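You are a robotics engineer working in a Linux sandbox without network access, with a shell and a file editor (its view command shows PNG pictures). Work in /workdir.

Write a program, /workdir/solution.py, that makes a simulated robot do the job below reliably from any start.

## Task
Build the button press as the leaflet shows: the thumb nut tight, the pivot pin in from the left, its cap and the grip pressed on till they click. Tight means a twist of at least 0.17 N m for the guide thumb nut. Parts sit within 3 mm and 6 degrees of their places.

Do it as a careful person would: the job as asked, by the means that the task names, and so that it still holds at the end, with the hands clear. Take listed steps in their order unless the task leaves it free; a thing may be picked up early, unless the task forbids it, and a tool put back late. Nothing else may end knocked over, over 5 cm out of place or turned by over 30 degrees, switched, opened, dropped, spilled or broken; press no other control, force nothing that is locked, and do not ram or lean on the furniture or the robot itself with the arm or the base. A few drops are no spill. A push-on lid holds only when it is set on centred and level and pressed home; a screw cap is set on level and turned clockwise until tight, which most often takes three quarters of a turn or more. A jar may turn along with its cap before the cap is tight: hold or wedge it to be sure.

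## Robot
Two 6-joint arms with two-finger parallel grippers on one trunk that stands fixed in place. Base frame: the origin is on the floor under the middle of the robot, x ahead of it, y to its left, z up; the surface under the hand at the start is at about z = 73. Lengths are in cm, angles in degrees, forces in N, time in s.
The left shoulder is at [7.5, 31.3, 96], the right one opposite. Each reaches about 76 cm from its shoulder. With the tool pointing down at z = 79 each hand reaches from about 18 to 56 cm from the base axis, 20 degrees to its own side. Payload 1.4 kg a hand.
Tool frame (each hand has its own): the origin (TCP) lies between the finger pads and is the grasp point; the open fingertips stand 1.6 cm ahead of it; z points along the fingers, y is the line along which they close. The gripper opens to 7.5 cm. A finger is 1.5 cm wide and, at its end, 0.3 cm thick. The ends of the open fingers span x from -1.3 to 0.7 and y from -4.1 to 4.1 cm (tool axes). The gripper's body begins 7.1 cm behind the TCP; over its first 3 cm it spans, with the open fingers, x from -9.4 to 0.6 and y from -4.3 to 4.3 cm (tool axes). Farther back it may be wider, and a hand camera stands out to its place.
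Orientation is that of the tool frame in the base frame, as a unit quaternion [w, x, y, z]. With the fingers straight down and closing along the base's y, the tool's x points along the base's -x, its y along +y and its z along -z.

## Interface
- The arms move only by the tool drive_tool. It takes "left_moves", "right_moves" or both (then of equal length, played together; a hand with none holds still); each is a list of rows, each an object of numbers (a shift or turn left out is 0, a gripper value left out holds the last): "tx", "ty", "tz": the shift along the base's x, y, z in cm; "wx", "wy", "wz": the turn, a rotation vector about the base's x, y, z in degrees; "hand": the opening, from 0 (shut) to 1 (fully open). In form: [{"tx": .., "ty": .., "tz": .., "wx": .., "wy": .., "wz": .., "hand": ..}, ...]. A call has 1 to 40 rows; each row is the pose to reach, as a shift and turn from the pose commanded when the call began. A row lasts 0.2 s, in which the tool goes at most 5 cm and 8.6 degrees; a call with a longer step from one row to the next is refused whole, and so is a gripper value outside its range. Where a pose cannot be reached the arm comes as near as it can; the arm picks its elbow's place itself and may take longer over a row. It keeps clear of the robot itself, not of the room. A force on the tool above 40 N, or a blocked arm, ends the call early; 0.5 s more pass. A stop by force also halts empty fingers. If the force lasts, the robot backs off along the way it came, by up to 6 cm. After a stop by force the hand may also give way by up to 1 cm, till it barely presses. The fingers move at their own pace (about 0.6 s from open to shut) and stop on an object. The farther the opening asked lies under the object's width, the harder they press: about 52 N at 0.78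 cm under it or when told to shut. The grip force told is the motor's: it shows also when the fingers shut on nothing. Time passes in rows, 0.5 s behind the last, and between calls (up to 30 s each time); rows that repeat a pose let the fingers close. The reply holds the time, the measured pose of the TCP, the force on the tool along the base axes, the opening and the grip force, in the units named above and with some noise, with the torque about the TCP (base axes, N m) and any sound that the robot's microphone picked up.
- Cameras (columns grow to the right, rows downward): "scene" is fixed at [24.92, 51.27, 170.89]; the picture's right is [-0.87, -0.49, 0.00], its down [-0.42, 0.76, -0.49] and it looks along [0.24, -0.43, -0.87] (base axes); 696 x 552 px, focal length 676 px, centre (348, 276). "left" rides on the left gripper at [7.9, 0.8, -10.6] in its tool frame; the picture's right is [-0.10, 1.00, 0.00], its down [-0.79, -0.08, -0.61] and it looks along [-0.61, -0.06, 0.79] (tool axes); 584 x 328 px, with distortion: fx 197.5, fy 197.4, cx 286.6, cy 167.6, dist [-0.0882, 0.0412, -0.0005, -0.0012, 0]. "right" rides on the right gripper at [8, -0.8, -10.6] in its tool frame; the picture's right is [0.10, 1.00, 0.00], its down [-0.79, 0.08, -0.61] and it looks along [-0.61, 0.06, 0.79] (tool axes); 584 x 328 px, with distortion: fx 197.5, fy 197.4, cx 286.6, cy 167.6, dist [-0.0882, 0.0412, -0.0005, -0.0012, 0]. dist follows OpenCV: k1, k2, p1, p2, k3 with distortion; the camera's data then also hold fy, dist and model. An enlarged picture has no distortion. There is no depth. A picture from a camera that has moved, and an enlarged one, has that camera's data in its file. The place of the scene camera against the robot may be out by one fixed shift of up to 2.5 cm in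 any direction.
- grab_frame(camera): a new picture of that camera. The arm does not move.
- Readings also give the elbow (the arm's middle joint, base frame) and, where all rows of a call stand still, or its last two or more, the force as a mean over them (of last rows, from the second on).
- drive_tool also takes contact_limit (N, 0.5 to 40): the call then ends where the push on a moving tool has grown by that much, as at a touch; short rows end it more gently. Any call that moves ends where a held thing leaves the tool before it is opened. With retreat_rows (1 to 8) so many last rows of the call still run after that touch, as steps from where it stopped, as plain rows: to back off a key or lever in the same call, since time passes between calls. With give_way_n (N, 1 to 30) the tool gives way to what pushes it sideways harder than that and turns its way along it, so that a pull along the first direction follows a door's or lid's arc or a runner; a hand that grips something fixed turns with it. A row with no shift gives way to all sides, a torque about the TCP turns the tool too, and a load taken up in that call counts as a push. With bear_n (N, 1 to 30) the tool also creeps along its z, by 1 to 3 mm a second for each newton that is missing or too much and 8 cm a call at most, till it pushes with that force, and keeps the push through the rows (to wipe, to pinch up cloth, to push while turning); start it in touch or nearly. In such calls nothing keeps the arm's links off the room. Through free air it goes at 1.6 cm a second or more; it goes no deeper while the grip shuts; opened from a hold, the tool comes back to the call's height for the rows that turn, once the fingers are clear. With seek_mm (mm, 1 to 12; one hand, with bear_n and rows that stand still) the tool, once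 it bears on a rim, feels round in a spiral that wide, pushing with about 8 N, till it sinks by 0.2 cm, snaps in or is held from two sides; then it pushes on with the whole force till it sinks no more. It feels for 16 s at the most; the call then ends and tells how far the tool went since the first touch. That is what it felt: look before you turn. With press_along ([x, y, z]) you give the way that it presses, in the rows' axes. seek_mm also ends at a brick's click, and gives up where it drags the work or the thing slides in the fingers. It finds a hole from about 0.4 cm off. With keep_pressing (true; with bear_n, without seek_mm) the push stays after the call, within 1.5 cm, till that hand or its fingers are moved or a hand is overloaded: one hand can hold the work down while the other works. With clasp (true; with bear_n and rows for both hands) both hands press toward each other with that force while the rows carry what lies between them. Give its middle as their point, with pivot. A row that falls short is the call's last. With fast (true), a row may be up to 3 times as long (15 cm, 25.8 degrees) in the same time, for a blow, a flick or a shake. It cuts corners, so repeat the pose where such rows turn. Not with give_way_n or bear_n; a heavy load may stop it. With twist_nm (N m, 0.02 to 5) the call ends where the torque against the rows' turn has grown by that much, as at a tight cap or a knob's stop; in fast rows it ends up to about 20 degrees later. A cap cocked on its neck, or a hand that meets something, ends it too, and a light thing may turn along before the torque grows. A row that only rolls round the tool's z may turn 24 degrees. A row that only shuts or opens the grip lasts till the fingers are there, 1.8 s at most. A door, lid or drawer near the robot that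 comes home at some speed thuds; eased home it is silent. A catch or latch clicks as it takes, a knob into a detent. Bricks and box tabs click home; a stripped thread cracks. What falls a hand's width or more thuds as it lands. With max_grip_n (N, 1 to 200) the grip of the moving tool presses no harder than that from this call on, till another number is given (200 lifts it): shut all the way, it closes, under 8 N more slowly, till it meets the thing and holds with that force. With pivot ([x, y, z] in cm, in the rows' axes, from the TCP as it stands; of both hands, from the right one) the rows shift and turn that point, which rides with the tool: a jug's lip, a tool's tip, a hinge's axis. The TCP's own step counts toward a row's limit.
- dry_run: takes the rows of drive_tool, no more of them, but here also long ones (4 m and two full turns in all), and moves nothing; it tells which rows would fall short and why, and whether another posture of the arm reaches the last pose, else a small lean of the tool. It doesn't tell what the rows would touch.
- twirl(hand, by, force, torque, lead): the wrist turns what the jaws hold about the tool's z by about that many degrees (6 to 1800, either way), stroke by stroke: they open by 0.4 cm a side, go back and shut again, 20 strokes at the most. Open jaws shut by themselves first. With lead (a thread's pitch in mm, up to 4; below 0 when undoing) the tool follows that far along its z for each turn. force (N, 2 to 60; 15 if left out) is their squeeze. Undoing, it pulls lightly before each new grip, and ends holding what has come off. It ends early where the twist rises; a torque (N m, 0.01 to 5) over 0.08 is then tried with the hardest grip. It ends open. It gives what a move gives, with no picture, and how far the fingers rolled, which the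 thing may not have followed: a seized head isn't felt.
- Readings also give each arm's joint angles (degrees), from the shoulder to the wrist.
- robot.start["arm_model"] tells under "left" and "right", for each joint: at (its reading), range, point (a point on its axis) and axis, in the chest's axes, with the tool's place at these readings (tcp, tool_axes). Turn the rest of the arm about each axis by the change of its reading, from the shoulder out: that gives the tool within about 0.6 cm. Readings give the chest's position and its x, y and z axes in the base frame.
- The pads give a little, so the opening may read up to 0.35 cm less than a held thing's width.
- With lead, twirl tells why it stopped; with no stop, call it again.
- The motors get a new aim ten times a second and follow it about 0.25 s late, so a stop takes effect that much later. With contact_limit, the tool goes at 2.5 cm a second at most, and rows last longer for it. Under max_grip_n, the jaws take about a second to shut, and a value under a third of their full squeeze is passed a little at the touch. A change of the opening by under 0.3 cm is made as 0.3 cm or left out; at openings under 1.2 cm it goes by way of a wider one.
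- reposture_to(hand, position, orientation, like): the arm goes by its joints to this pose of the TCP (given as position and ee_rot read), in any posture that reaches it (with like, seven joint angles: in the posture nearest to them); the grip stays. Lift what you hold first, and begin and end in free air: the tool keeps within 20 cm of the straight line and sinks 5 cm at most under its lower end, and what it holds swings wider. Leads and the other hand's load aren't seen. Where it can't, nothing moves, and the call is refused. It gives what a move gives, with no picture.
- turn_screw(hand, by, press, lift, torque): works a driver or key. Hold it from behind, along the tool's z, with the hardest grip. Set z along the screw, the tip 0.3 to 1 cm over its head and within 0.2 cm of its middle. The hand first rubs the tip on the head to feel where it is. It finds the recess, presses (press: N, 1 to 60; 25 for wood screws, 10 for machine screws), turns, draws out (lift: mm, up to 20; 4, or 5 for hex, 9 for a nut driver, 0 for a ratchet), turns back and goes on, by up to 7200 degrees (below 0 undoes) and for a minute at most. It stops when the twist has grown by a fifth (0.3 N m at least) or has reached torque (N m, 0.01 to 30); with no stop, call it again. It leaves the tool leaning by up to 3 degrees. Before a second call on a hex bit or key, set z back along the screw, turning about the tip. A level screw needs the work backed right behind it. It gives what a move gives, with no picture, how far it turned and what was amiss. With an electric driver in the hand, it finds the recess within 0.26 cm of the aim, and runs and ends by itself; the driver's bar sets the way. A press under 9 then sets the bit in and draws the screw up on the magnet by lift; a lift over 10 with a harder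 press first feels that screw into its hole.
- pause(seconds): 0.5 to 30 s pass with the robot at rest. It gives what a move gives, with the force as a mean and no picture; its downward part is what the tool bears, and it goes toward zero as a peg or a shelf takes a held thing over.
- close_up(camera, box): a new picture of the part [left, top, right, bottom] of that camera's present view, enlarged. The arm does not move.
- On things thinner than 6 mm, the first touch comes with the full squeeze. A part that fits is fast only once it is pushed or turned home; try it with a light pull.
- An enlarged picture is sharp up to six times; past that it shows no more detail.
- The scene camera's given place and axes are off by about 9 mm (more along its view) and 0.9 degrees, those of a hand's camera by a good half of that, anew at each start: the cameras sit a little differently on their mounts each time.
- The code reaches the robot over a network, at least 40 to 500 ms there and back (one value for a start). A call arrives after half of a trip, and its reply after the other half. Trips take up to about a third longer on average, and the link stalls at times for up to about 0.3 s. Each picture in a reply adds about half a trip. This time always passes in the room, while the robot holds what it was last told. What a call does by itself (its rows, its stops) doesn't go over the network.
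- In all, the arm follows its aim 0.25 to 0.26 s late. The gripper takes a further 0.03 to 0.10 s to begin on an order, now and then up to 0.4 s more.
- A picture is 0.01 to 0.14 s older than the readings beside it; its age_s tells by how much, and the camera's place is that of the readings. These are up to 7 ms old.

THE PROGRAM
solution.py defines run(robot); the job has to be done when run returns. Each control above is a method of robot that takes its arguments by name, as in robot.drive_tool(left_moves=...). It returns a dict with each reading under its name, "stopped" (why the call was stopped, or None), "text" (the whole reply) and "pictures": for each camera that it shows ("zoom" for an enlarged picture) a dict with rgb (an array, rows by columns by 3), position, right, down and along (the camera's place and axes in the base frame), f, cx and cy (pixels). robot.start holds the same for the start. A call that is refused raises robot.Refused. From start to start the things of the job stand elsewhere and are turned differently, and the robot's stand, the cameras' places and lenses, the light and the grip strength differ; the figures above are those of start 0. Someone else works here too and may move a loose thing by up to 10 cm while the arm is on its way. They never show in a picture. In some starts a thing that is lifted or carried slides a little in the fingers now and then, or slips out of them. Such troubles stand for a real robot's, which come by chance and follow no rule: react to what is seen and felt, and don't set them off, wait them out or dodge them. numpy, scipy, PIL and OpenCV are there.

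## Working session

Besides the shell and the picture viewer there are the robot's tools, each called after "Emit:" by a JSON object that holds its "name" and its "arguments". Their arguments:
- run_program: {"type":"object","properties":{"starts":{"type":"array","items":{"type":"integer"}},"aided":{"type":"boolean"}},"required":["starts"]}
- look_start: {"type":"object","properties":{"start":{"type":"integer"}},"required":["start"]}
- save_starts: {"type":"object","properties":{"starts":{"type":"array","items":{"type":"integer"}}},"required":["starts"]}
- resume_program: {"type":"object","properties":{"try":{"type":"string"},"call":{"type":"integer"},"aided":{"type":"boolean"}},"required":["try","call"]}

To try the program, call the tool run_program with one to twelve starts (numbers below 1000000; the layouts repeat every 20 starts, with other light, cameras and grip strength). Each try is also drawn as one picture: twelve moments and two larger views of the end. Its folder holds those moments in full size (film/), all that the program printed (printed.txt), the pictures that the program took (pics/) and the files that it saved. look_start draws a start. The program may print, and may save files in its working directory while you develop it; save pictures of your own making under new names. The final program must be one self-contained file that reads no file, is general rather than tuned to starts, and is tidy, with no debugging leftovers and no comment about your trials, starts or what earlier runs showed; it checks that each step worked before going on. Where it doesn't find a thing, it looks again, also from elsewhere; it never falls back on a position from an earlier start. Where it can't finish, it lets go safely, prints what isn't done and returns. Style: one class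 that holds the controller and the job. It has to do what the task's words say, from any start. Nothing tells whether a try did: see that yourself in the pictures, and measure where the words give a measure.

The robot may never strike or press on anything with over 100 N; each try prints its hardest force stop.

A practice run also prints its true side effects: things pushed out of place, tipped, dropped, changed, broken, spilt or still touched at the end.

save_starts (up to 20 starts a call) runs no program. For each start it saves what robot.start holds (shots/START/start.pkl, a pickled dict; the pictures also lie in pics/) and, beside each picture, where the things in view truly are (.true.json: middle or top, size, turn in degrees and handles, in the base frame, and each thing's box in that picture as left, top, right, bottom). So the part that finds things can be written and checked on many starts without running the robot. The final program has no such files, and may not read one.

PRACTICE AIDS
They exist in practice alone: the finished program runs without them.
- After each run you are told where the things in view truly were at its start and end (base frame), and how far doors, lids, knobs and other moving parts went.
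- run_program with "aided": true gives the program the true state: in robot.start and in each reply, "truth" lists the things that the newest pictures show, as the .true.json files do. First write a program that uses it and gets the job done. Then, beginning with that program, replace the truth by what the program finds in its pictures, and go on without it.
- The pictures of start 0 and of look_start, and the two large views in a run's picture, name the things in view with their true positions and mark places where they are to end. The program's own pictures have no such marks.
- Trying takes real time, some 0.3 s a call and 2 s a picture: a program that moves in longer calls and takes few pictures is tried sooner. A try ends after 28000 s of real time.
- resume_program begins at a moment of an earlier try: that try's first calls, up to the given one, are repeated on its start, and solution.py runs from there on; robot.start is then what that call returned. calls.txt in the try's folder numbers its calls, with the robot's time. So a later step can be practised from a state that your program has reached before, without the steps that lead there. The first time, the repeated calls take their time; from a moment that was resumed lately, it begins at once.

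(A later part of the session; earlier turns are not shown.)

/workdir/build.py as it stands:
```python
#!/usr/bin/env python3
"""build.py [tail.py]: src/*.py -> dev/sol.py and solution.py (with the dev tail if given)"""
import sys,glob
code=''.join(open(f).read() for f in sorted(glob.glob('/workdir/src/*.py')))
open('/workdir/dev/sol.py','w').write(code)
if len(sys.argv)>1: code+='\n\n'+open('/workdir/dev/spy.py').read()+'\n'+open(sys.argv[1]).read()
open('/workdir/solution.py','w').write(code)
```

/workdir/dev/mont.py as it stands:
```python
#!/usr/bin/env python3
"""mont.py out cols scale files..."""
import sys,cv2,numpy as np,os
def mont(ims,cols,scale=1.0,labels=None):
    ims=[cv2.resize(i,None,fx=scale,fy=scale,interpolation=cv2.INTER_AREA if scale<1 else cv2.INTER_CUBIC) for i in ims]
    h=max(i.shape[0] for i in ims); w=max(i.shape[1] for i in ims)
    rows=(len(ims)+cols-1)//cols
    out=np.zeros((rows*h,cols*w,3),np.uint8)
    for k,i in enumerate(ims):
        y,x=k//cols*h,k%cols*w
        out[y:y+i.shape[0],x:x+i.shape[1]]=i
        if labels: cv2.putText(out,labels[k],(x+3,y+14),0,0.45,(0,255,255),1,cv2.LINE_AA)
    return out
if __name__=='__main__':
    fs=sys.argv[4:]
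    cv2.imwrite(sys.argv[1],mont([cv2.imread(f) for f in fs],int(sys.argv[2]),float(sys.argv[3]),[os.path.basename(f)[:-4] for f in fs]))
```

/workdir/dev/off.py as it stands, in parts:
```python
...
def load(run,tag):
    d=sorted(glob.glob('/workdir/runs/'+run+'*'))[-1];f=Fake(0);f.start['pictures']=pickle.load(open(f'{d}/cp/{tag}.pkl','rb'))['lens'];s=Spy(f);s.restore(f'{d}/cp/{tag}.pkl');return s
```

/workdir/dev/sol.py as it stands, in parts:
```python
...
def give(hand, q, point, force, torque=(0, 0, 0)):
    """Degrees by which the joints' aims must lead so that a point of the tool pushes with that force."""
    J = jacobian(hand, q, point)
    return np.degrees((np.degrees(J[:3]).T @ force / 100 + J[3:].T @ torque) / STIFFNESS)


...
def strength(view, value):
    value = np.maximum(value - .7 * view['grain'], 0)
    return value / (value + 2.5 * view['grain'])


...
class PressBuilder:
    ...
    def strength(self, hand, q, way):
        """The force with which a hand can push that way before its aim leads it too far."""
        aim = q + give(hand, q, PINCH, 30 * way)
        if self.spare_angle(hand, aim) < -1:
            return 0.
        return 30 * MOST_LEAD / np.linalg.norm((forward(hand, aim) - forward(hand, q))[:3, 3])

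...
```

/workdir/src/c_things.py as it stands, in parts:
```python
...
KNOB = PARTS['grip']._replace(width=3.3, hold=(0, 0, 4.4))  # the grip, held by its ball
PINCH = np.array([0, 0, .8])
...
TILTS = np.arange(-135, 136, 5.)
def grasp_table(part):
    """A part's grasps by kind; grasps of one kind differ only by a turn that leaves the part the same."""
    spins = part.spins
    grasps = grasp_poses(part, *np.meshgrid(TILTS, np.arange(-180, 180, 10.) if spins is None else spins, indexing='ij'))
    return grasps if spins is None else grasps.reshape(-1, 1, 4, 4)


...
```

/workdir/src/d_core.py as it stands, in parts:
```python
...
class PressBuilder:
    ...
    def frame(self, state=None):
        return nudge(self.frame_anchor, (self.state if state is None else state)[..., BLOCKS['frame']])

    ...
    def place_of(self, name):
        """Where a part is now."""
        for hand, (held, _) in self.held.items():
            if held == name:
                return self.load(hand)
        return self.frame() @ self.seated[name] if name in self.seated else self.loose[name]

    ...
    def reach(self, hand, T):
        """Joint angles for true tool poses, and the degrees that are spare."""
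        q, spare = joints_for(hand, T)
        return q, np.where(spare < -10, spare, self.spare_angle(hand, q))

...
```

```bash
cd /workdir; cat dev/spy.py; for f in t3 t6 t7 t7b t8; do echo "#### $f"; cat dev/$f.py; done
```

```text
import pickle,time,os,sys
np.set_printoptions(precision=2,suppress=True,linewidth=170)
GY=180
NAMES={'die':'lower die','guide':'edge guide','nut':'guide thumb nut','bush':'guide bush','spring':'return spring','ram':'press ram','lever':'press lever','pin':'pivot pin','cap':'pivot cap','grip':'lever grip','block':'die block'}
LOG=open('log.txt','a',buffering=1) if __name__!='offline' else sys.stdout
def log(*a): print(*a,file=LOG)
class Tap:
    def __init__(s,r): s.r=r;s.start=r.start;s.Refused=r.Refused;s.n=0;s.truth={};s.t=0;s.pics=0;s.real=0;s.eat(r.start)
    def eat(s,r):
        for t in r.get('truth',[]) or []: s.truth[t['name']]=t
        s.t=r.get('t',s.t)
    def __getattr__(s,k):
        if k.startswith('__'): raise AttributeError(k)
        def f(**a):
            s.n+=1;t0=time.time();r=getattr(s.r,k)(**a);s.real+=time.time()-t0;s.eat(r);s.pics+=k in('close_up','grab_frame')
            e=[l[:260] for l in r['text'].split('\n') if l.strip() and not l.startswith(('left_','right_','chest','t:')) and 'joints allow' not in l and 'stops so far' not in l] if k not in('close_up','grab_frame') else []
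            if e or r.get('stopped'): log(f'   ! #{s.n} {k}',r.get('stopped'),e)
            return r
        return f
_fit=fit;LAST={}
def fit(shape,T,v,trust,widths=(4,2,1)):
    m=_fit(shape,T,v,trust,widths)
    if 'id' in v:
        d=v['id']['fits'];k=len(shape['edges'])
        if k not in d or m.score>d[k][0]:
            e=outline(shape,m.pose,v);d[k]=(m.score,np.float32(project(v,apply(m.pose,e[:,:3]))),inverse(v['camera'])@m.pose)
    return m
class Spy(PressBuilder):
    def __init__(s,robot):
        s.shots=[];s.t0=time.time();super().__init__(Tap(robot))
    def say(s,*a): log(f'[#{s.robot.n} t={s.robot.t:.0f} real={time.time()-s.t0:.0f} cpu={time.process_time():.0f}]',*a)
    def look(s,name,point=None,radius=0.):
        v=super().look(name,point,radius);n=len(s.shots);os.makedirs('v',exist_ok=True)
        cv2.imwrite(f'v/{n:03d}.png',v['rgb'][...,::-1])
        v['id']=dict(n=n,call=s.robot.n,name=name,f=v['f'],centre=v['centre'],camera=v['camera'],fits={},by=sys._getframe(1).f_code.co_name,gap=dict(s.gap),read=dict(s.read),mounts=s.mounts,frame=None if s.frame_anchor is None else s.frame(),truth=dict(s.robot.truth),held={h:(n,inverse(s.camera(h))@s.load(h)) for h,(n,_) in s.held.items()},seated=dict(s.seated))
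        s.shots.append(v['id']);return v
    def see_frame(s,view,reach=0.):
        a=inverse(view['camera'])@s.frame();ok=super().see_frame(view,reach);d=between(a@shift(0,2,15),inverse(view['camera'])@s.frame()@shift(0,2,15))
        log(f"   v{view['id']['n']} {view['name']} frame {'ok' if ok else 'FAILED'} {max([f[0] for f in view['id']['fits'].values()],default=0):.2f}",d);return ok
    def dump(s): pickle.dump(s.shots,open('shots.pkl','wb'))
    def checkpoint(s,tag):
        d={k:v for k,v in s.__dict__.items() if k not in('robot','shots','t0','reply')};d['_truth']=s.robot.truth;d['_n']=s.robot.n
        os.makedirs('cp',exist_ok=True);pickle.dump({k:(v if k!='fixtures' else [tuple(b) for b in v]) for k,v in d.items()},open(f'cp/{tag}.pkl','wb'));s.say('CHECKPOINT',tag,'call',s.robot.n)
    def restore(s,path):
        d=pickle.load(open(path,'rb'));s.robot.truth=d.pop('_truth');s.robot.n=d.pop('_n');s.__dict__.update(d);s.fixtures=[Box(*b) for b in s.fixtures]
    def true_frame(s):
        t=s.robot.truth['press frame'];return pose(turn(2,t['yaw']),[*t['centre'][:2],73])@shift(-FRAME_MIDDLE)
    def find_again(s,name=None,hand=None):
        s.look('scene');s.loose={};s.true_parts();D=s.frame()@inverse(s.true_frame());s.loose={k:D@T for k,T in s.loose.items()}
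    def true_parts(s):
        for k,n in NAMES.items():
            t=s.robot.truth.get(n)
            if not t or k in s.seated or k in [n for n,_ in s.held.values()]: continue
            c=np.array(t['centre']);R=turn(2,t['yaw'])
            if k=='block': s.loose[k]=pose(turn(2,t['yaw']+(90 if t['size'][0]<t['size'][1] else 0)),[c[0],c[1],73])
            elif k=='guide': s.loose[k]=pose(R,[c[0],c[1],73])@shift(.35,0,0)
            elif k=='lever': s.loose[k]=pose(turn(2,t['yaw']),[c[0],c[1],73])@shift(0,7.6,0)
            elif k=='grip': s.loose[k]=shift(c[0],c[1],73)@resting('grip',turn(2,t['yaw']+GY))
            else: s.loose[k]=shift(c-[0,0,PARTS[k].height/2])
def resumed(robot,path):
    st=robot.start;d=pickle.load(open(path,'rb'));st['pictures']=d['lens'];s=Spy(robot);s.restore(path);return s
def best(view): return max([f[0] for f in view['id']['fits'].values()],default=0)
def _wrap(name,fn):
    base=getattr(PressBuilder,name,None)
    if base: setattr(Spy,name,lambda s,*a,**k: fn(s,lambda:base(s,*a,**k),*a,**k))
def _loose(s,f,name,view,reach):
    a=s.loose[name];ok=f();log(f"   v{view['id']['n']} {name} loose {ok} {best(view):.2f}",s.loose[name][:3,3]-a[:3,3]);return ok
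def _held(s,f,hand,camera=None):
    a=s.load(hand);ok=f();b=s.load(hand);v=s.shots[-1];R=s.frame()[:3,:3].T
    log(f"   v{v['n']} {v['name']} held {ok} {best(dict(id=v)):.2f}",R@(b[:3,3]-a[:3,3]),R@rotvec(b[:3,:3]@a[:3,:3].T));return ok
def _settle(s,f,hand,T,*a,**k):
    n=s.robot.n;e=f();(s.robot.n-n>2) and log(f'   settle in {s.robot.n-n}');return e
def _stroke(s,f,hand,seat,keys):
    b=s.off_seat(hand,seat);e=f();log(f'   #{s.robot.n} {sys._getframe(2).f_code.co_name}',b[:3],'->',e,s.force(hand,s.in_hand(hand)[:3,3]).round(1));return e
def _plan(s,f,name,*a):
    h,g,p=f();s.say('plan',name,h,round(angle(g[:3,2],-Z)),None if p is None else p[:2,3]);return h,g,p
def _take(s,f,hand,name,grasp):
    ok=f();s.say('take',hand,name,ok,'gap',s.gap[hand],s.joints(hand).round());return ok
for n,fn in dict(see_loose=_loose,see_held=_held,settle=_settle,stroke=_stroke,plan=_plan,take=_take).items(): _wrap(n,fn)
def begin(s):
    s.frame_anchor=s.true_frame();s.true_parts()
    for h in SIDE: s.park(h)
    s.see_frame(s.look('scene',apply(s.frame(),(0,4,10)),17),4);s.look('scene')
    for h in SIDE: s.calibrate(h,4);s.park(h)
    s.find_again();s.checkpoint('cal')
def rel(s,name):
    t=s.robot.truth[NAMES[name]];return apply(inverse(s.true_frame()),t['centre']),t.get('tilt'),t['yaw']
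_note=PressBuilder.note
def note(s,r):
    if 'click' in r.get('text','') or 'snap' in r.get('text',''): s.clicked=True
    return _note(s,r)
Spy.note=note
_drive=PressBuilder.drive
def drive(s,aims,gaps=None,**o):
    ok=_drive(s,aims,gaps,**o)
    if sys._getframe(1).f_code.co_name=='ramp':
        R=s.frame()[:3,:3].T
        log('   ramp',*[f"{k} {(R@s.force(k,PINCH)).round(1)} at {apply(inverse(s.frame()),s.tool(k)[:3,3])} lead {np.linalg.norm(between(s.aim[k],forward(k,s.read[k]))[:3]):.1f} ft {np.linalg.norm(s.reply[k+'_ft_force']):.0f}" for k in SIDE])
        if getattr(s,'film',0): s.look('scene',apply(s.frame(),(0,-3,20)),16);log('      ',rel(s,'grip'),rel(s,'lever'),s.robot.truth['press frame']['centre'],s.robot.truth['press frame']['yaw'])
    return ok
Spy.drive=drive
#### t3
def put(s,name):
    part=PARTS[name];h,seat=s.fetch(name);s.approach(h,seat,part.depth)
    if name=='spring':
        s.align(h,seat,.35,.07,3);s.stroke(h,seat,[[3,0,0,-.1,0,0,0,0,0,-.7],[2,0,0,-.1,0,0,0,0,0,-.7]])
    elif name=='ram':
        s.align(h,seat,9.6,.1,3);s.stroke(h,seat,[[6,0,0,7.2,0,0,0,0,0,0]]);s.align(h,seat,7.1,.07,2)
        s.stroke(h,seat,[[5,0,0,5.5,0,0,0,0,0,-1.5]]);s.lower(h,seat,.3,newtons=2)
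    else:
        s.enter(h,seat,part.depth);s.lower(h,seat,RELEASE.get(name,0),twist=4*(name=='guide'))
    s.sight(h,seat,part.depth);s.say('at',s.off_seat(h,seat));s.seat=seat;s.checkpoint(name+'_in');s.let_go(h);s.seated[name]=part.seat
    s.slide(h,s.tool(h)@shift(0,0,-2.5),.6);s.look(h,apply(s.frame(),part.seat[:3,3]),5);s.say('done',name,rel(s,name));s.checkpoint(name)
def run(robot):
    s=Spy(robot)
    try:
        begin(s)
        for name in ('die','guide','nut','bush','spring','ram','lever'):
            try: put(s,name)
            except Trouble as e:
                s.say('TROUBLE',e)
                for h in list(s.held): s.set_down(h)
    finally: s.dump()
#### t6
def run(robot):
    s=resumed(robot,'/workdir/runs/016_start12/cp/cal.pkl');h='right'
    def truth():
        s.look('scene');t=s.robot.truth['press frame'];return t['centre'],t['yaw'],t.get('tilt')
    def wrench(P):
        q=s.read[h];J=jacobian(h,q,P);J[:3]=np.degrees(J[:3])/100;tau=STIFFNESS*np.radians(s.lead(h)-s.lag[h].mean(0))
        return np.linalg.solve(J.T,tau),tau
    def grab(G,gap):
        T=s.frame()@G;s.travel(h,s.reach(h,T@shift(0,0,-5))[0],gap);s.see_frame(s.look(h,T[:3,3],10));T=s.frame()@G
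        s.slide(h,T,1.);s.settle(h,T,within=.2);s.set_gap(h,0,max_grip_n=200);s.say('grabbed',s.gap[h],s.joints(h),truth());s.look(h)
    def pick(p,low):
        for t in range(low,95,5):
            G=pose(tool_axes(90,t),p);q,sp=s.reach(h,s.frame()@G)
            if sp>12: log(t,q,sp,s.room(h,q,7.,s.obstacles(h)));return G
    def release():
        s.follow(h,s.joints(h)[None],free=False);s.follow(h,s.joints(h)[None],free=False);s.set_gap(h,7.5);s.unsettle_frame(1,4,s.true_frame());s.slide(h,s.tool(h)@shift(0,0,-5),1.)
        s.see_frame(s.look(h,s.tool(h)[:3,3],12),3)
    try:
        grab(pick((0,5.5,20.5),20),7.);T0=s.tool(h);W=0
        for F in (8,12,16,20,24,28,32):
            ok=s.push(h,T0,(0,0,0),np.outer([F-2,F,F],Z));s.say('lift',F,s.tool(h)[:3,3]-T0[:3,3],between(T0,s.tool(h))[3:],*wrench((0,0,0)),s.gap[h],truth())
            if not ok or s.tool(h)[2,3]-T0[2,3]>.8: break
        L=F*.55;s.push(h,T0,(0,0,0),np.outer([F-4,L+3,L,L],Z))
        for k in range(1,9):
            Ts=shift(np.outer(k*2-np.array([1.5,1,.5,0]),-Y))@T0
            ok=s.push(h,Ts,(0,0,0),np.array([L*Z-min(3*k,6)*Y]*4));s.say('drag',k*2,s.tool(h)[:3,3]-T0[:3,3],between(T0,s.tool(h))[3:],*wrench((0,0,0)),s.gap[h],truth())
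            if not ok: break
        s.look(h);release();s.park(h);s.say(truth())
    finally: s.dump()
#### t7
def run(robot):
    s=resumed(robot,'/workdir/runs/022_start12/cp/nut.pkl');part=PARTS['nut']
    try:
        T=s.frame()@part.seat@shift(0,0,.3);plans=[]
        for h in SIDE:
            c=s.costs(h,'nut',T,GRASPS['nut'],True)
            for n in range(4,13):
                w=np.max([np.roll(c,-k,1) for k in range(n+1)],0)+np.abs(TILTS)[:,None]/90-n/6
                i,j=np.unravel_index(w.argmin(),w.shape);plans.append((w.min(),h,TILTS[i],j*10-180,n))
        _,h,tilt,low,n=min(plans);s.say(h,tilt,low,n)
        G=grasp_poses('nut',np.full(2*n+1,tilt),low+np.arange(2*n+1)*5.)[::2][::-1]
        s.travel(h,s.reach(h,T@G[0])[0],3.5,['nut']);s.see_frame(s.look(h,T[:3,3],8));z=.6;tight=0
        for k in range(40):
            T=s.frame()@part.seat@shift(0,0,z);qs=s.reach(h,T@G)[0]
            rows=np.r_[qs[::-1] if k else qs[:1],qs[:1],qs[1:]];gaps=np.r_[[3.3]*(len(qs) if k else 1),[0]*len(qs)]
            aims=forward(h,s.aims_for(h,rows)[0])
            if k: aims=np.r_[s.aim[h][None],aims];gaps=np.r_[3.3,gaps]
            s.drive({h:aims},{h:gaps},max_grip_n=15);r=s.reply
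            w=s.wrench(h,(0,0,.7));off=between(T@G[-1],s.tool(h))
            s.look(h,T[:3,3],3);t=s.robot.truth[NAMES['nut']];s.say(k,'w',w.round(2),'off',off,r[h+'_torque'],r[h+'_gripper_force'],s.gap[h],t['centre'][2],t['yaw'])
            z=t['centre'][2]-73-.95-6.24
            tight+=w[5]<-.2 and z<.15
            if tight>=3: break
        s.checkpoint('tight')
    finally: s.dump()
#### t7b
def run(robot):
    s=resumed(robot,'/workdir/runs/023_start12/cp/tight.pkl');part=PARTS['nut']
    try:
        h,tilt,low,n='right',55.,110,8
        G=grasp_poses('nut',np.full(2*n+1,tilt),low+np.arange(2*n+1)*5.)[::-1]
        for k,(F,tw) in enumerate([(25,.1),(25,.15),(25,.15),(25,.15),(25,.2),(25,.25),(25,.3),(25,.4),(25,.5),(50,.5),(50,.6),(50,.8)]):
            T=s.frame()@part.seat@shift(0,0,.1);qs=s.reach(h,T@G)[0]
            back=qs[::-2];gaps=np.r_[3.3,[3.3]*(len(back)),0]
            aims=forward(h,s.aims_for(h,np.r_[back,back[-1:]])[0])
            s.drive({h:np.r_[s.aim[h][None],aims]},{h:gaps},max_grip_n=F)
            s.follow(h,qs[1:],free=False,twist_nm=tw);r=s.reply
            w=s.wrench(h,(0,0,.7));off=between(T@G[-1],s.tool(h))
            s.look(h,T[:3,3],3);t=s.robot.truth[NAMES['nut']];s.say(k,F,tw,'w',w.round(2),'lead',s.lead(h),'off',np.linalg.norm(off[3:]).round(1),r[h+'_torque'],r[h+'_gripper_force'],s.gap[h],t['centre'][2],t['yaw'],s.robot.truth['press frame']['yaw'])
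        s.checkpoint('tight')
    finally: s.dump()
#### t8
def lever(s):
    name='lever';part=PARTS[name];h,seat=s.fetch(name);s.approach(h,seat,part.depth)
    for k in range(4):
        s.align(h,seat,2.9,.1);w=(-1)**k
        off=s.stroke(h,seat,[[3,-.2*w,0,2.8,0,8*w,0,0,0,0],[4,-.2*w,0,2.2,0,8*w,0,0,0,-1],[4,0,0,2.,0,8*w,0,1.5*w,0,-1],[5,0,0,1.6,0,0,0,.7*w,0,-1],[4,0,0,.6,0,0,0,0,0,-.5]])
        if off[2]<1.6: break
        s.slide(h,s.over_seat(h,seat,3.2),.4,free=False)
    s.align(h,seat,.25,.06,3);s.say('before',s.off_seat(h,seat))
    s.stroke(h,seat,[[3,0,0,-.1,0,0,0,0,0,0],[2,0,0,-.1,0,0,0,0,0,0]]);s.sight(h,seat,1);s.say('at',s.off_seat(h,seat));s.seat=seat;s.checkpoint('lever_in')
    s.let_go(h);s.seated[name]=part.seat;s.slide(h,s.tool(h)@shift(0,0,-2.5),.6)
    s.look(OTHER[h],apply(s.frame(),PIVOT),3);s.look(OTHER[h],apply(s.frame(),PIVOT),10);s.say('done',rel(s,name),rel(s,'ram'));s.checkpoint(name)
def pin(s):
    name='pin';part=PARTS[name];h,seat=s.fetch(name,['left']);s.approach(h,seat,part.depth)
    s.enter(h,seat,5.);s.seat=seat;s.checkpoint('pin_entered');s.sight(h,seat,4);s.say(s.off_seat(h,seat))
    ok=s.lower(h,seat,0);s.sight(h,seat,1);s.say('pin',ok,s.off_seat(h,seat),rel(s,'pin'),rel(s,'lever'));s.checkpoint('pin_in')
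def run(robot):
    s=resumed(robot,'/workdir/runs/022_start3/cp/ram.pkl')
    try:
        lever(s);pin(s)
    finally: s.dump()
```

```bash
cd /workdir; for f in t10 t11 t12 t13 t14 off show; do echo "#### $f"; cat dev/$f.py; done
```

```text
#### t10
def press(s,h,seat,name,levels):
    o=OTHER[h];To=s.tool(o);axis=(s.frame()@seat)[:3,2];last=0;F0=s.frame()
    for F in levels:
        off=s.off_seat(h,seat);P=s.in_hand(h);f=np.outer(np.r_[np.linspace(last,F,5)[1:],F],axis);last=F
        ok=s.drive({h:s.pushing(h,s.over_seat(h,seat,off[2]-.1),P[:3,3],-f),o:s.pushing(o,To,(0,0,.8),f)})
        s.look('scene',apply(s.frame()@seat,(0,0,0)),8)
        s.say('press',F,s.off_seat(h,seat),'helper',s.frame()[:3,:3].T@(s.tool(o)[:3,3]-To[:3,3]),s.force(h,P[:3,3]).round(1),s.force(o).round(1),'lead',[np.linalg.norm(s.aim[k][:3,3]-forward(k,s.read[k])[:3,3]).round(1) for k in (h,o)],rel(s,name)[:2],s.robot.truth['press frame'].get('tilt'))
        if not ok or 'click' in s.reply['text'] or s.clicked: break
    f=np.outer(np.linspace(last,0,6)[1:],axis)
    s.drive({h:s.pushing(h,s.tool(h),P[:3,3],-f),o:s.pushing(o,To,(0,0,.8),f)})
_note=Spy.note
def note(s,r):
    if 'click' in r.get('text',''): s.clicked=True
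    return _note(s,r)
Spy.note=note
def cap(s):
    h,seat=s.fetch('cap',['right']);s.approach(h,seat,1.1);s.align(h,seat,1.6,.1);s.say('brace',s.brace('left','pin'));s.seat=seat;s.checkpoint('braced')
    s.enter(h,seat,1.1);s.checkpoint('cap_entered');s.clicked=False
    press(s,h,seat,'cap',range(6,40,3));s.sight(h,seat,1);s.say(s.off_seat(h,seat));s.let_go(h);s.seated['cap']=PARTS['cap'].seat;s.set_gap('left',3.4)
    for k in SIDE: s.slide(k,s.tool(k)@shift(0,0,-2.5),.6)
    s.look('right',apply(s.frame(),PIVOT),5);s.say(rel(s,'cap'),rel(s,'pin'));s.checkpoint('cap')
def grip(s):
    h,seat=s.fetch('grip');s.say('tilt',angle(s.in_hand(h)[:3,2],-Z));s.approach(h,seat,4);s.enter(h,seat,4);s.seat=seat;s.checkpoint('grip_entered')
    s.lower(h,seat,0,1);s.say('brace',s.brace(OTHER[h],'lever'));s.checkpoint('grip_braced');s.clicked=False
    press(s,h,seat,'grip',range(6,40,3));s.sight(h,seat,1);s.say(s.off_seat(h,seat));s.let_go(h);s.seated['grip']=PARTS['grip'].seat;s.set_gap(OTHER[h],3.4)
    for k in SIDE: s.slide(k,s.tool(k)@shift(0,0,-2.5),.6)
    s.look('scene');s.say(rel(s,'grip'));s.checkpoint('grip')
def run(robot):
    s=resumed(robot,'/workdir/runs/026_start3/cp/pin_in.pkl');h='left'
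    try:
        s.let_go(h);s.seated['pin']=PARTS['pin'].seat;s.slide(h,s.tool(h)@shift(0,0,-2.5),.6);s.checkpoint('pin')
        cap(s);grip(s)
    finally: s.dump()
#### t11
def show(s,tag):
    s.look('scene',apply(s.frame(),PIVOT),6);a,b=rel(s,'cap')[0],rel(s,'pin')[0]
    s.say(tag,'cap',a[0].round(2),'pin',b[0].round(2),'d',(a-b)[0].round(2),'tilt',s.robot.truth['press frame'].get('tilt'),*[f"{s.force(k).round(0)} {s.last.get(k+'_ft_force')} {between(s.aim[k],forward(k,s.read[k])).reshape(2,3).__pow__(2).sum(1)**.5}" for k in SIDE])
def run(robot):
    s=resumed(robot,'/workdir/runs/028_start3/cp/cap_entered.pkl');h='right';o='left';seat=s.seat;s.last={}
    try:
        s.clicked=False;show(s,'start')
        s.set_gap(o,3.4);s.slide(o,s.tool(o)@shift(0,0,-2.5),.6)
        T=s.place_of('pin');G=grasp_poses('pin',np.array(20.),np.array(110.))
        s.travel(o,s.reach(o,T@G@shift(0,0,-2))[0]);s.see_frame(s.look(o,T[:3,3],10));T=s.place_of('pin');s.slide(o,T@G,.7);s.settle(o,T@G,within=.12);s.set_gap(o,0)
        To=s.tool(o);axis=(s.frame()@seat)[:3,2];last=0;Th=s.tool(h);P=s.in_hand(h)
        for F in (5,10,15,20,23,26,29,32,35,38):
            f=np.r_[np.linspace(last,F,5)[1:],F];last=F
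            ok=s.drive({h:s.pushing(h,s.tool(h),P[:3,3],np.outer(-f,axis)),o:s.pushing(o,s.tool(o),(0,0,.8),np.outer(f+2,axis))});s.last=s.reply
            show(s,F)
            if s.clicked or not ok: break
        if ok:
            f=np.outer(np.linspace(last,0,6)[1:],axis);s.drive({h:s.pushing(h,s.tool(h),P[:3,3],-f),o:s.pushing(o,s.tool(o),(0,0,.8),f)})
        show(s,'off')
        for F in (2,4,6):
            f=np.full(3,-F);ok=s.drive({h:s.pushing(h,s.tool(h),P[:3,3],np.outer(-f,axis)),o:s.pushing(o,s.tool(o),(0,0,.8),np.outer(f,axis))});s.last=s.reply
            show(s,-F)
            if s.off_seat(h,seat)[2]>.5: break
    finally: s.dump()
#### t12
def press(s,h,seat,name,levels):
    o=OTHER[h];To=s.tool(o);axis=(s.frame()@seat)[:3,2];last=0;F0=s.frame()
    for F in levels:
        off=s.off_seat(h,seat);P=s.in_hand(h);f=np.outer(np.r_[np.linspace(last,F,5)[1:],F],axis);last=F
        ok=s.drive({h:s.pushing(h,s.over_seat(h,seat,off[2]-.1),P[:3,3],-f),o:s.pushing(o,s.tool(o),(0,0,.8),f)})
        s.look('scene',apply(s.frame()@seat,(0,0,0)),8)
        s.say('press',F,s.off_seat(h,seat),'helper',s.frame()[:3,:3].T@(s.tool(o)[:3,3]-To[:3,3]),s.force(h,P[:3,3]).round(1),s.force(o).round(1),'lead',s.lead(h).round(),s.lead(o).round(),rel(s,name)[:2],s.robot.truth['press frame'].get('tilt'))
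        if not ok or 'click' in s.reply['text'] or s.clicked: break
    f=np.outer(np.linspace(last,0,6)[1:],axis)
    s.drive({h:s.pushing(h,s.tool(h),P[:3,3],-f),o:s.pushing(o,To,(0,0,.8),f)})
def grip(s):
    s.find_again();h,seat=s.fetch('grip');s.say('tilt',angle(s.in_hand(h)[:3,2],-Z));s.approach(h,seat,4);s.enter(h,seat,4);s.seat=seat;s.checkpoint('grip_entered')
    s.lower(h,seat,0,2);s.sight(h,seat,1);s.say(s.off_seat(h,seat),rel(s,'grip'));s.checkpoint('grip_on');s.say('brace',s.brace(OTHER[h],'lever'));s.checkpoint('grip_braced');s.clicked=False
    press(s,h,seat,'grip',range(6,40,3));s.sight(h,seat,1);s.say(s.off_seat(h,seat));s.let_go(h);s.seated['grip']=PARTS['grip'].seat;s.set_gap(OTHER[h],3.4)
    for k in SIDE: s.slide(k,s.tool(k)@shift(0,0,-2.5),.6)
    s.look('scene');s.say(rel(s,'grip'));s.checkpoint('grip')
def run(robot):
    s=resumed(robot,'/workdir/runs/028_start3/cp/cap.pkl')
    try: grip(s)
    finally: s.dump()
#### t13
def run(robot):
    s=resumed(robot,'/workdir/runs/031_start3/cp/grip_on.pkl');h='right';o='left';seat=s.seat;s.clicked=False
    def st(tag,k): s.say(tag,s.force(k).round(1),s.reply.get(k+'_ft_force'),'lead',s.lead(k).round(1),np.linalg.norm(between(s.aim[k],forward(k,s.read[k])).reshape(2,3),axis=1),s.tool(k)[:3,3])
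    try:
        axis=(s.frame()@seat)[:3,2];last=0;P=s.in_hand(h);T0=s.tool(h)
        for F in (5,7,9,11):
            f=np.r_[np.linspace(last,F,4)[1:],F];last=F
            ok=s.push(h,s.tool(h),P[:3,3],np.outer(-f,axis));st(F,h);s.look('scene');log(s.robot.truth['press frame'],rel(s,'grip'))
            if not ok or s.clicked or np.linalg.norm(s.tool(h)[:3,3]-T0[:3,3])>1: break
        s.push(h,T0,P[:3,3],np.outer(-np.linspace(last,0,5),axis))
        s.let_go(h);s.seated['grip']=PARTS['grip'].seat;s.slide(h,s.tool(h)@shift(0,0,-3),.6);s.park(o);s.checkpoint('grip_loose')
        for tilt in (60,15):
            T=pose(tool_axes(-15,tilt),(52,-48,75));s.travel(h,s.reach(h,shift(0,0,3)@T)[0],0.)
            s.slide(h,T,.5);s.slide(h,shift(0,0,-1.5)@T,.3,free=False);P=(-.3,0,1.6)
            for mode in ('still','moving','bear'):
                last=0
                for F in (8,12,15,18,21,24,28,32,36):
                    f=np.linspace(last,F,5)[1:];last=F
                    if mode=='still': f=np.r_[f,F,F]
                    kw=dict(bear_n=min(F,30),press_along=[0,0,-1]) if mode=='bear' else {}
                    if mode=='bear': f=np.r_[np.linspace(0,F,8)[1:],F,F]
                    ok=s.push(h,s.tool(h),P,np.outer(f,-Z),**kw);st((tilt,mode,F),h)
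                    if mode=='bear': s.push(h,s.tool(h),P,np.outer([2,2],-Z));st('   after',h)
                    if not ok: break
                s.push(h,s.tool(h),P,np.outer([2,2],-Z))
            s.slide(h,shift(0,0,3)@T,.5,free=False)
    finally: s.dump()
#### t14
def run(robot):
    s=resumed(robot,'/workdir/runs/032_start3/cp/grip_loose.pkl');s.film=1
    try:
        way=s.frame()[:3,1]
        s.brace('right','grip',way,42);s.say(s.joints('right'),s.gap,inverse(s.frame())@s.tool('right'))
        s.brace('left','pin',-way,32);s.say(s.joints('left'),s.gap,inverse(s.frame())@s.tool('left'));s.checkpoint('braced')
        s.say(s.press('right',way,5))
        for k in SIDE: s.set_gap(k,s.gap[k]+1.4);s.slide(k,s.tool(k)@shift(0,0,-2.5),.6)
        s.look('scene',apply(s.frame(),(0,-3,20)),16);s.say(rel(s,'grip'))
    finally: s.dump()
#### off
"""offline builder from saved starts (true layout)"""
import sys,pickle,json,time,glob
__name0=__name__
G={'__name__':'offline'}
exec(open('/workdir/dev/sol.py').read()+'\n'+open('/workdir/dev/spy.py').read(),G)
globals().update({k:v for k,v in G.items() if not k.startswith('__')})
from lay import truth
class Fake:
    Refused=Exception
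    def __init__(s,n): s.start=pickle.load(open(f'/workdir/shots/{n}/start.pkl','rb'))
def make(n):
    s=Spy(Fake(n));s.robot.truth={k:dict(v,centre=v.get('centre',v.get('middle'))) for k,v in truth(n).items()}
    s.frame_anchor=s.true_frame();s.true_parts()
    for h in SIDE: s.read[h]=np.array([50.*SIDE[h],-55,135,45,0,0])
    return s
def at(x,y,yaw): return pose(turn(2,yaw),[x,y,73])@shift(-FRAME_MIDDLE)
def load(run,tag):
    d=sorted(glob.glob('/workdir/runs/'+run+'*'))[-1];f=Fake(0);f.start['pictures']=pickle.load(open(f'{d}/cp/{tag}.pkl','rb'))['lens'];s=Spy(f);s.restore(f'{d}/cp/{tag}.pkl');return s
#### show
#!/usr/bin/env python3
"""show.py rundir cols scale ids... -> /tmp/a.png with fitted outlines (id 'r12' = raw)"""
import sys,pickle,cv2,numpy as np,glob
from mont import mont
d=sorted(glob.glob('/workdir/runs/'+sys.argv[1]+'*'))[-1];S=pickle.load(open(d+'/shots.pkl','rb'));ims=[];lab=[]
for a in sys.argv[4:]:
    n=int(a.lstrip('r'));s=S[n];im=cv2.imread(f"{d}/v/{s['n']:03d}.png");F=sorted(s['fits'].values(),key=lambda f:-f[0])[:3]
    if a[0]!='r':
        for (sc,uv,_),col in zip(F,[(0,255,255),(255,0,255),(255,255,0)]):
            for u in uv: cv2.circle(im,tuple(np.round(u*16).astype(int)),14,col,-1,cv2.LINE_AA,4)
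    ims.append(cv2.resize(im,None,fx=584/im.shape[1],fy=584/im.shape[1],interpolation=cv2.INTER_AREA) if im.shape[1]!=584 else im);lab.append(f"{s['n']} {s['name']} {s['by']} "+' '.join(f'{f[0]:.2f}' for f in F))
cv2.imwrite('/tmp/a.png',mont(ims,int(sys.argv[2]),float(sys.argv[3]),lab))
```

```bash
cd /workdir; cat runs/033_start3/log.txt | cut -c1-330; tail -30 runs/033_start3/calls.txt | cut -c1-250; ls runs/033_start3 runs/033_start3/film
```

```text
   v0 right frame ok 0.59 [-0.02  0.    0.    0.    0.01  0.01]
   settle in 4
[#501 t=581 real=8 cpu=1] [  2.07  17.13 123.17  34.25  80.36  -4.54] {'left': 5.98, 'right': 2.93} [[ -0.03  -0.17  -0.99   0.76]
 [ -1.    -0.01   0.03 -12.01]
 [ -0.02   0.99  -0.17  22.73]
 [  0.     0.     0.     1.  ]]
   v1 left frame ok 0.58 [ 0.02  0.01  0.   -0.01  0.   -0.03]
   settle in 4
[#510 t=595 real=34 cpu=1] [-43.91  27.1  117.25 -40.86  -4.94 -75.67] {'left': 1.85, 'right': 2.92} [[-0.64  0.01  0.77 -3.73]
 [ 0.72  0.35  0.6   4.97]
 [-0.26  0.94 -0.23 23.12]
 [ 0.    0.    0.    1.  ]]
[#510 t=595 real=34 cpu=1] CHECKPOINT braced call 510
   ramp left [ 0.2 -2.7 -0.4] at [-3.7   4.94 23.17] lead 1.0 ft 3 right [ 22.4 -19.9 -14.5] at [  0.71 -11.85  22.73] lead 2.6 ft 7
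       (array([ -0.55, -11.05,  22.5 ]), 92, 94.0) (array([-0.18, -1.96, 22.7 ]), 91, -89.0) [49.3, -12.7, 85.1] -87.0
   ramp left [-0.4 -5.2 -0.2] at [-3.6   4.88 23.12] lead 2.0 ft 4 right [ 23.5 -18.3 -16. ] at [  0.66 -11.83  22.73] lead 3.2 ft 10
       (array([ -0.55, -11.05,  22.5 ]), 92, 95.0) (array([-0.18, -1.96, 22.7 ]), 91, -89.0) [49.3, -12.7, 85.1] -87.0
   ramp left [-0.1 -7.1 -0.3] at [-3.53  4.81 23.12] lead 3.2 ft 4 right [11.8 -1.4 -8.1] at [  0.65 -11.86  22.7 ] lead 3.8 ft 10
       (array([ -0.55, -11.05,  22.4 ]), 92, 95.0) (array([-0.18, -1.96, 22.7 ]), 91, -89.0) [49.3, -12.7, 85.1] -87.0
   ramp left [ 0.1 -9.  -0.7] at [-3.42  4.76 23.1 ] lead 4.3 ft 6 right [ 4.5  9.  -2.7] at [  0.67 -11.82  22.7 ] lead 4.4 ft 11
       (array([ -0.65, -11.05,  22.4 ]), 92, 95.0) (array([-0.28, -1.95, 22.7 ]), 91, -89.0) [49.3, -12.7, 85.1] -87.0
   ramp left [ -0.2 -11.5  -0.5] at [-3.34  4.68 23.09] lead 5.5 ft 9 right [ 7.8  7.4 -5.3] at [  0.7  -11.76  22.68] lead 5.0 ft 11
       (array([ -0.55, -11.05,  22.4 ]), 92, 95.0) (array([-0.28, -1.95, 22.7 ]), 91, -89.0) [49.3, -12.7, 85.1] -87.0
   ramp left [ -0.4 -13.9  -0.7] at [-3.21  4.62 23.09] lead 6.6 ft 10 right [ 9.1  8.  -6.6] at [  0.72 -11.7   22.63] lead 5.8 ft 15
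       (array([ -0.55, -11.05,  22.4 ]), 92, 95.0) (array([-0.28, -1.95, 22.7 ]), 91, -89.0) [49.3, -12.7, 85.1] -87.0
   ramp left [ -0.5 -16.2  -0.7] at [-3.13  4.58 23.08] lead 7.8 ft 12 right [ 5.1 15.6 -2.7] at [  0.73 -11.66  22.66] lead 6.6 ft 16
       (array([ -0.65, -11.05,  22.4 ]), 92, 95.0) (array([-0.28, -1.95, 22.7 ]), 91, -89.0) [49.3, -12.7, 85.1] -87.0
   ! #525 drive_tool stopped in row 4 (left hand): the arm was blocked; the commanded pose is now the measured one ['stopped in row 4 (left hand): the arm was blocked; the commanded pose is now the measured one']
   ramp left [-1.3 -2.6  0.3] at [-3.73  4.9  23.12] lead 0.0 ft 1 right [-19.2   8.9   7.1] at [  0.72 -11.84  22.96] lead 0.0 ft 2
       (array([ -0.56, -11.15,  22.6 ]), 91, 93.0) (array([-0.18, -2.06, 22.7 ]), 90, -89.0) [49.3, -12.7, 85.1] -87.0
   ramp left [-1.4 -1.8  0.5] at [-3.78  4.97 23.09] lead 0.5 ft 4 right [-7.2  2.1  1.8] at [  1.17 -11.88  22.6 ] lead 0.7 ft 0
       (array([ -0.25, -11.07,  22.4 ]), 92, 96.0) (array([ 0.02, -1.97, 22.7 ]), 91, -88.0) [49.3, -12.7, 85.1] -87.0
[#528 t=610 real=77 cpu=2] False
[#533 t=615 real=85 cpu=2] (array([ -0.05, -11.08,  22.6 ]), 92, 96.0)
504 589.3 s close_up
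505 590.6 s drive_tool
506 591.4 s drive_tool
507 592.1 s drive_tool
508 592.9 s drive_tool
509 593.6 s drive_tool
510 594.6 s drive_tool
511 596.0 s drive_tool
512 596.0 s close_up
513 597.5 s drive_tool
514 597.5 s close_up
515 599.0 s drive_tool
516 599.0 s close_up
517 600.6 s drive_tool
518 600.6 s close_up
519 602.1 s drive_tool
520 602.1 s close_up
521 603.6 s drive_tool
522 603.6 s close_up
523 605.1 s drive_tool
524 605.1 s close_up
525 607.1 s drive_tool
526 607.2 s close_up
527 609.6 s drive_tool
528 609.7 s close_up
529 610.8 s drive_tool
530 612.4 s drive_tool
531 613.3 s drive_tool
532 614.9 s drive_tool
533 614.9 s close_up
runs/033_start3:
calls.txt
cp
film
film.png
log.txt
pics
printed.txt
shots.pkl
solution.py
v

runs/033_start3/film:
00_552s.png
01_552s.png
02_581s.png
03_581s.png
04_581s.png
05_581s.png
06_612s.png
07_612s.png
08_612s.png
09_612s.png
10_615s.png
11_615s.png
```

View /workdir/start0/pics/000_scene.png

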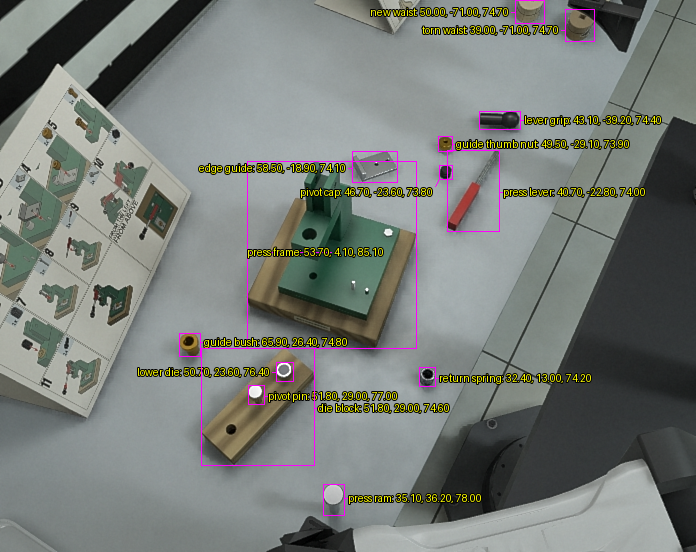

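```bash
cd /workdir; for r in runs/02[89]* runs/03[0-2]*; do echo "== $r"; grep -B2 -A1 "blocked" $r/log.txt | cut -c1-300; done
```

```text
== runs/028_start3
[#420 t=497 real=92 cpu=4] press 24 [-0.01 -0.29 -0.77 -0.12  0.13 -0.29] helper [ 0.35 -0.33  0.19] [ 1.7 26.4  1. ] [ -0.6 -20.8   1.6] lead [np.float64(6.7), np.float64(10.0)] (array([ 2.82,  5.6 , 22.7 ]), 90) 0
[#422 t=498 real=98 cpu=4] press 27 [ 0.04 -0.31 -0.87 -0.44  0.1  -0.54] helper [ 0.47 -0.4   0.13] [ 4.6 30.7  0.2] [ -1.3 -22.8   1.6] lead [np.float64(7.2), np.float64(10.9)] (array([ 2.82,  5.6 , 22.7 ]), 89) 0
   ! #423 drive_tool stopped in row 5 (left hand): the arm was blocked; the commanded pose is now the measured one ['stopped in row 5 (left hand): the arm was blocked; the commanded pose is now the measured one']
[#424 t=501 real=105 cpu=4] press 30 [ 0.12 -0.1  -0.2   0.67 -0.29 -0.06] helper [-0.14  0.05 -0.01] [ 0.1 -0.2 -0.2] [ 2.5 -3.4 -1. ] lead [np.float64(0.0), np.float64(0.0)] (array([ 2.82,  5.6 , 22.7 ]), 89) 0
== runs/029_start3
== runs/030_start3
[#431 t=513 real=80 cpu=1] 29 cap 2.82 pin -0.08 d 2.91 tilt 0 [  1. -30.   1.] [-3.4, 30.5, 0.6] [ 9.21 11.47] [-1. 28.  1.] [0.1, -23.9, -1.6] [7.33 8.94]
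[#433 t=515 real=86 cpu=2] 32 cap 2.82 pin -0.08 d 2.91 tilt 0 [  1. -33.   2.] [-2.1, 31.7, -0.2] [10.13 12.62] [-2. 31.  2.] [2.3, -30.6, -0.6] [8.15 9.93]
   ! #434 drive_tool stopped in row 3 (right hand): the arm was blocked; the commanded pose is now the measured one ['stopped in row 3 (right hand): the arm was blocked; the commanded pose is now the measured one']
[#435 t=516 real=92 cpu=2] 35 cap 2.82 pin -0.18 d 3.01 tilt 0 [-0.  0.  0.] [-1.9, 5.0, -1.0] [0. 0.] [-0. -0. -0.] [1.0, -5.7, 0.0] [0. 0.]
== runs/031_start3
== runs/032_start3
[#497 t=582 real=34 cpu=1] (60, 'still', 8) [ 10.   -2.2 -17.6] [7.0, -3.7, 7.9] lead [-1.5  3.4  0.9  7.7  1.9  0.7] [ 6.51 11.41] [ 49.64 -47.93  75.24]
[#498 t=584 real=35 cpu=1] (60, 'still', 12) [  7.4  -1.7 -18.8] [6.8, -2.4, 10.3] lead [-1.5  4.2  1.9 10.4  1.6  1. ] [ 8.94 15.75] [ 48.4  -47.59  74.52]
   ! #499 drive_tool stopped in row 6 (right hand): the arm was blocked (hand on something outside); the commanded pose is now the measured one ['stopped in row 6 (right hand): the arm was blocked (hand on something outside); the commanded pose is now the measured one']
[#499 t=586 real=37 cpu=1] (60, 'still', 15) [ 11.9  -3.8 -11.8] [-0.5, -0.3, 0.9] lead [ 0.1  0.1  0.1 -0.3 -0.1 -0.1] [0. 0.] [ 48.84 -47.68  75.44]
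--
[#502 t=590 real=39 cpu=1] (60, 'moving', 12) [  2.   -0.8 -14.1] [2.6, 3.1, 16.4] lead [-1.   3.4  3.6 10.2 -0.1  1.2] [ 9.57 16.48] [ 47.84 -47.72  74.46]
[#503 t=591 real=40 cpu=1] (60, 'moving', 15) [  3.8  -1.5 -19.4] [0.6, 4.0, 21.7] lead [-0.9  4.3  4.  13.6 -0.9  1.7] [11.89 20.97] [ 47.57 -47.74  74.18]
   ! #504 drive_tool stopped in row 4 (right hand): the arm was blocked (hand on something outside); the commanded pose is now the measured one ['stopped in row 4 (right hand): the arm was blocked (hand on something outside); the commanded pose is now the measured one']
[#504 t=593 real=41 cpu=1] (60, 'moving', 18) [ 13.9  -2.8 -13.8] [0.1, 1.0, 9.5] lead [ 0.1  0.1  0.1 -0.3 -0.1 -0.1] [0. 0.] [ 48.12 -47.51  75.  ]
--
[#508 t=600 real=47 cpu=1] (60, 'bear', 12) [  6.3  -1.  -18.1] [3.0, 2.7, 13.6] lead [-0.3  3.2  3.7  9.9 -0.8  1.7] [ 9.2 15.8] [ 47.03 -49.32  74.49]
[#509 t=601 real=48 cpu=1]    after [  9.6  -2.2 -10.8] [3.6, 2.4, 4.1] lead [-0.2  0.8  1.5 -0.1 -0.1  0.9] [1.71 2.05] [ 46.78 -49.98  74.8 ]
   ! #510 drive_tool stopped in row 9 (right hand): the arm was blocked (hand on something outside); the commanded pose is now the measured one ['stopped in row 9 (right hand): the arm was blocked (hand on something outside); the commanded pose is now the measured one']
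[#510 t=604 real=50 cpu=1] (60, 'bear', 15) [ 13.   -2.1 -12.5] [0.7, 1.1, 1.9] lead [ 0.1  0.1  0.1 -0.3 -0.1 -0.1] [0. 0.] [ 47.22 -50.37  75.4 ]
--
[#522 t=625 real=59 cpu=1] (15, 'still', 21) [  0.9  -0.6 -22. ] [-0.7, 1.4, 25.0] lead [-0.5  6.   6.  -1.9 -1.5  1.1] [ 8.9  10.02] [ 50.26 -49.79  74.54]
[#523 t=627 real=60 cpu=1] (15, 'still', 24) [  1.3  -0.6 -25.3] [-1.0, 2.5, 26.8] lead [-0.4  6.7  6.9 -2.8 -2.6  1.2] [ 9.9  10.88] [ 50.03 -49.81  74.35]
   ! #524 drive_tool stopped in row 6 (right hand): the arm was blocked (hand on something outside); the commanded pose is now the measured one ['stopped in row 6 (right hand): the arm was blocked (hand on something outside); the commanded pose is now the measured one']
[#524 t=629 real=61 cpu=1] (15, 'still', 28) [-1.9 -0.2 -0.3] [0.1, 0.4, 1.5] lead [ 0.1  0.1  0.1  0.2 -0.1 -0.1] [0. 0.] [ 50.62 -49.61  75.12]
--
[#531 t=638 real=66 cpu=1] (15, 'moving', 24) [  0.3  -0.5 -26.2] [0.5, 1.3, 27.3] lead [ -0.2   7.    5.4  -2.3 -10.6   3.1] [10.45 13.79] [ 49.8  -50.26  74.22]
[#532 t=640 real=66 cpu=1] (15, 'moving', 28) [ -0.3  -0.6 -29.5] [-0.7, 3.3, 29.6] lead [ -0.2   7.8   5.8  -2.5 -13.4   3.7] [11.87 16.56] [ 49.51 -50.22  73.64]
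   ! #533 drive_tool stopped in row 3 (right hand): the arm was blocked (hand on something outside); the commanded pose is now the measured one ['stopped in row 3 (right hand): the arm was blocked (hand on something outside); the commanded pose is now the measured one']
[#533 t=641 real=67 cpu=1] (15, 'moving', 32) [-1.4  1.3 -2.6] [0.6, 0.1, 1.8] lead [ 0.1  0.1  0.1  0.2 -0.  -0.1] [0. 0.] [ 50.05 -49.92  75.  ]
--
[#545 t=662 real=77 cpu=1] (15, 'bear', 24) [  1.9  -1.1 -24.6] [1.1, 1.4, 30.0] lead [ -1.3   5.4   6.9  -7.1 -18.9   8.4] [12.5  19.19] [ 49.31 -50.74  73.5 ]
[#546 t=663 real=78 cpu=1]    after [ 3.8 -1.  -4.7] [-1.4, 4.1, 11.4] lead [-1.  -0.4  4.2 -5.7 -2.   1.2] [2.04 3.67] [ 49.52 -50.78  74.46]
   ! #547 drive_tool stopped in row 9 (right hand): the arm was blocked (hand on something outside); the commanded pose is now the measured one ['stopped in row 9 (right hand): the arm was blocked (hand on something outside); the commanded pose is now the measured one']
[#547 t=666 real=79 cpu=1] (15, 'bear', 28) [-1.4  3.6 -2. ] [0.4, -2.6, -0.9] lead [ 0.1  0.1  0.1  0.3  0.1 -0.1] [0. 0.] [ 49.65 -50.51  74.64]
```

```bash
cd /workdir; cat > /tmp/g.py <<'E'
import sys;sys.path.insert(0,'/workdir/dev')
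from off import *
s=load('032','grip_loose');way=s.frame()[:3,1]
G=grasp_table(KNOB)
q,sp=s.reach('right',s.place_of('grip')@G)
for i,t in enumerate(TILTS):
    ok=np.flatnonzero(sp[i]>3)
    if len(ok) and abs(t)<=60:
        st=[s.strength('right',q[i,j],way) for j in ok];j=ok[np.argmax(st)]
        print(t,len(ok),j*10-180,round(max(st)),q[i,j].round(),sp[i,j].round(),give('right',q[i,j],PINCH,35*way).round(1))
E
python build.py; python /tmp/g.py
```

```text
-60.0 13 -50 30 [ 56.  21.  91.  79. -47. -47.] 12.0 [ -4.2   0.1  -3.7 -24.9 -25.3  -0. ]
-55.0 14 -40 35 [ 60.  26.  91.  84. -55. -51.] 7.0 [ -4.2   0.   -3.2 -19.7 -26.2   0. ]
-50.0 13 -40 37 [ 61.  23.  96.  79. -59. -49.] 13.0 [ -4.2   0.   -3.2 -18.6 -24.4   0. ]
-45.0 14 -30 42 [ 64.  28.  96.  84. -66. -52.] 8.0 [ -4.2   0.   -2.8 -14.  -24.5  -0. ]
-40.0 13 -30 47 [ 65.  24. 102.  76. -69. -48.] 15.0 [ -4.2   0.   -2.8 -13.3 -21.7   0. ]
-35.0 14 -30 55 [ 67.  20. 109.  66. -73. -41.] 18.0 [ -4.2   0.   -2.8 -12.6 -17.9  -0. ]
-30.0 14 -30 69 [ 68.  15. 116.  53. -75. -31.] 15.0 [ -4.2   0.   -2.7 -11.8 -13.   -0. ]
-25.0 14 -20 108 [ 69.  15. 122.  42. -82. -17.] 9.0 [-4.2  0.  -2.5 -9.2 -6.8  0. ]
-20.0 13 -20 138 [ 70.   7. 136.   5. -82.  12.] 8.0 [-4.2  0.  -2.5 -7.7  4.4  0. ]
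-15.0 13 -30 115 [ 70.   1. 147. -20. -77.  24.] 13.0 [-4.2  0.  -2.6 -7.   7.2  0. ]
-10.0 12 -40 111 [ 70.  -3. 154. -38. -73.  28.] 17.0 [-4.2  0.  -2.6 -6.1  7.   0. ]
-5.0 11 -50 116 [ 69.  -4. 161. -56. -69.  30.] 13.0 [-4.2  0.  -2.7 -4.9  5.9  0. ]
0.0 6 -50 131 [ 69.   3. 166. -78. -66.  40.] 7.0 [-4.2  0.  -2.7 -2.8  5.6  0. ]
30.0 1 170 117 [ 71.  24. 128.  84. -81. 115.] 3.0 [-4.2  0.  -2.2 -3.8 -8.9  0. ]
40.0 1 160 75 [ 71.  24. 121.  86. -69. 112.] 6.0 [ -4.2   0.   -2.3  -5.7 -14.6  -0. ]
50.0 1 150 53 [ 69.  22. 114.  86. -59. 113.] 5.0 [ -4.2   0.   -2.5  -8.8 -19.4   0. ]
```

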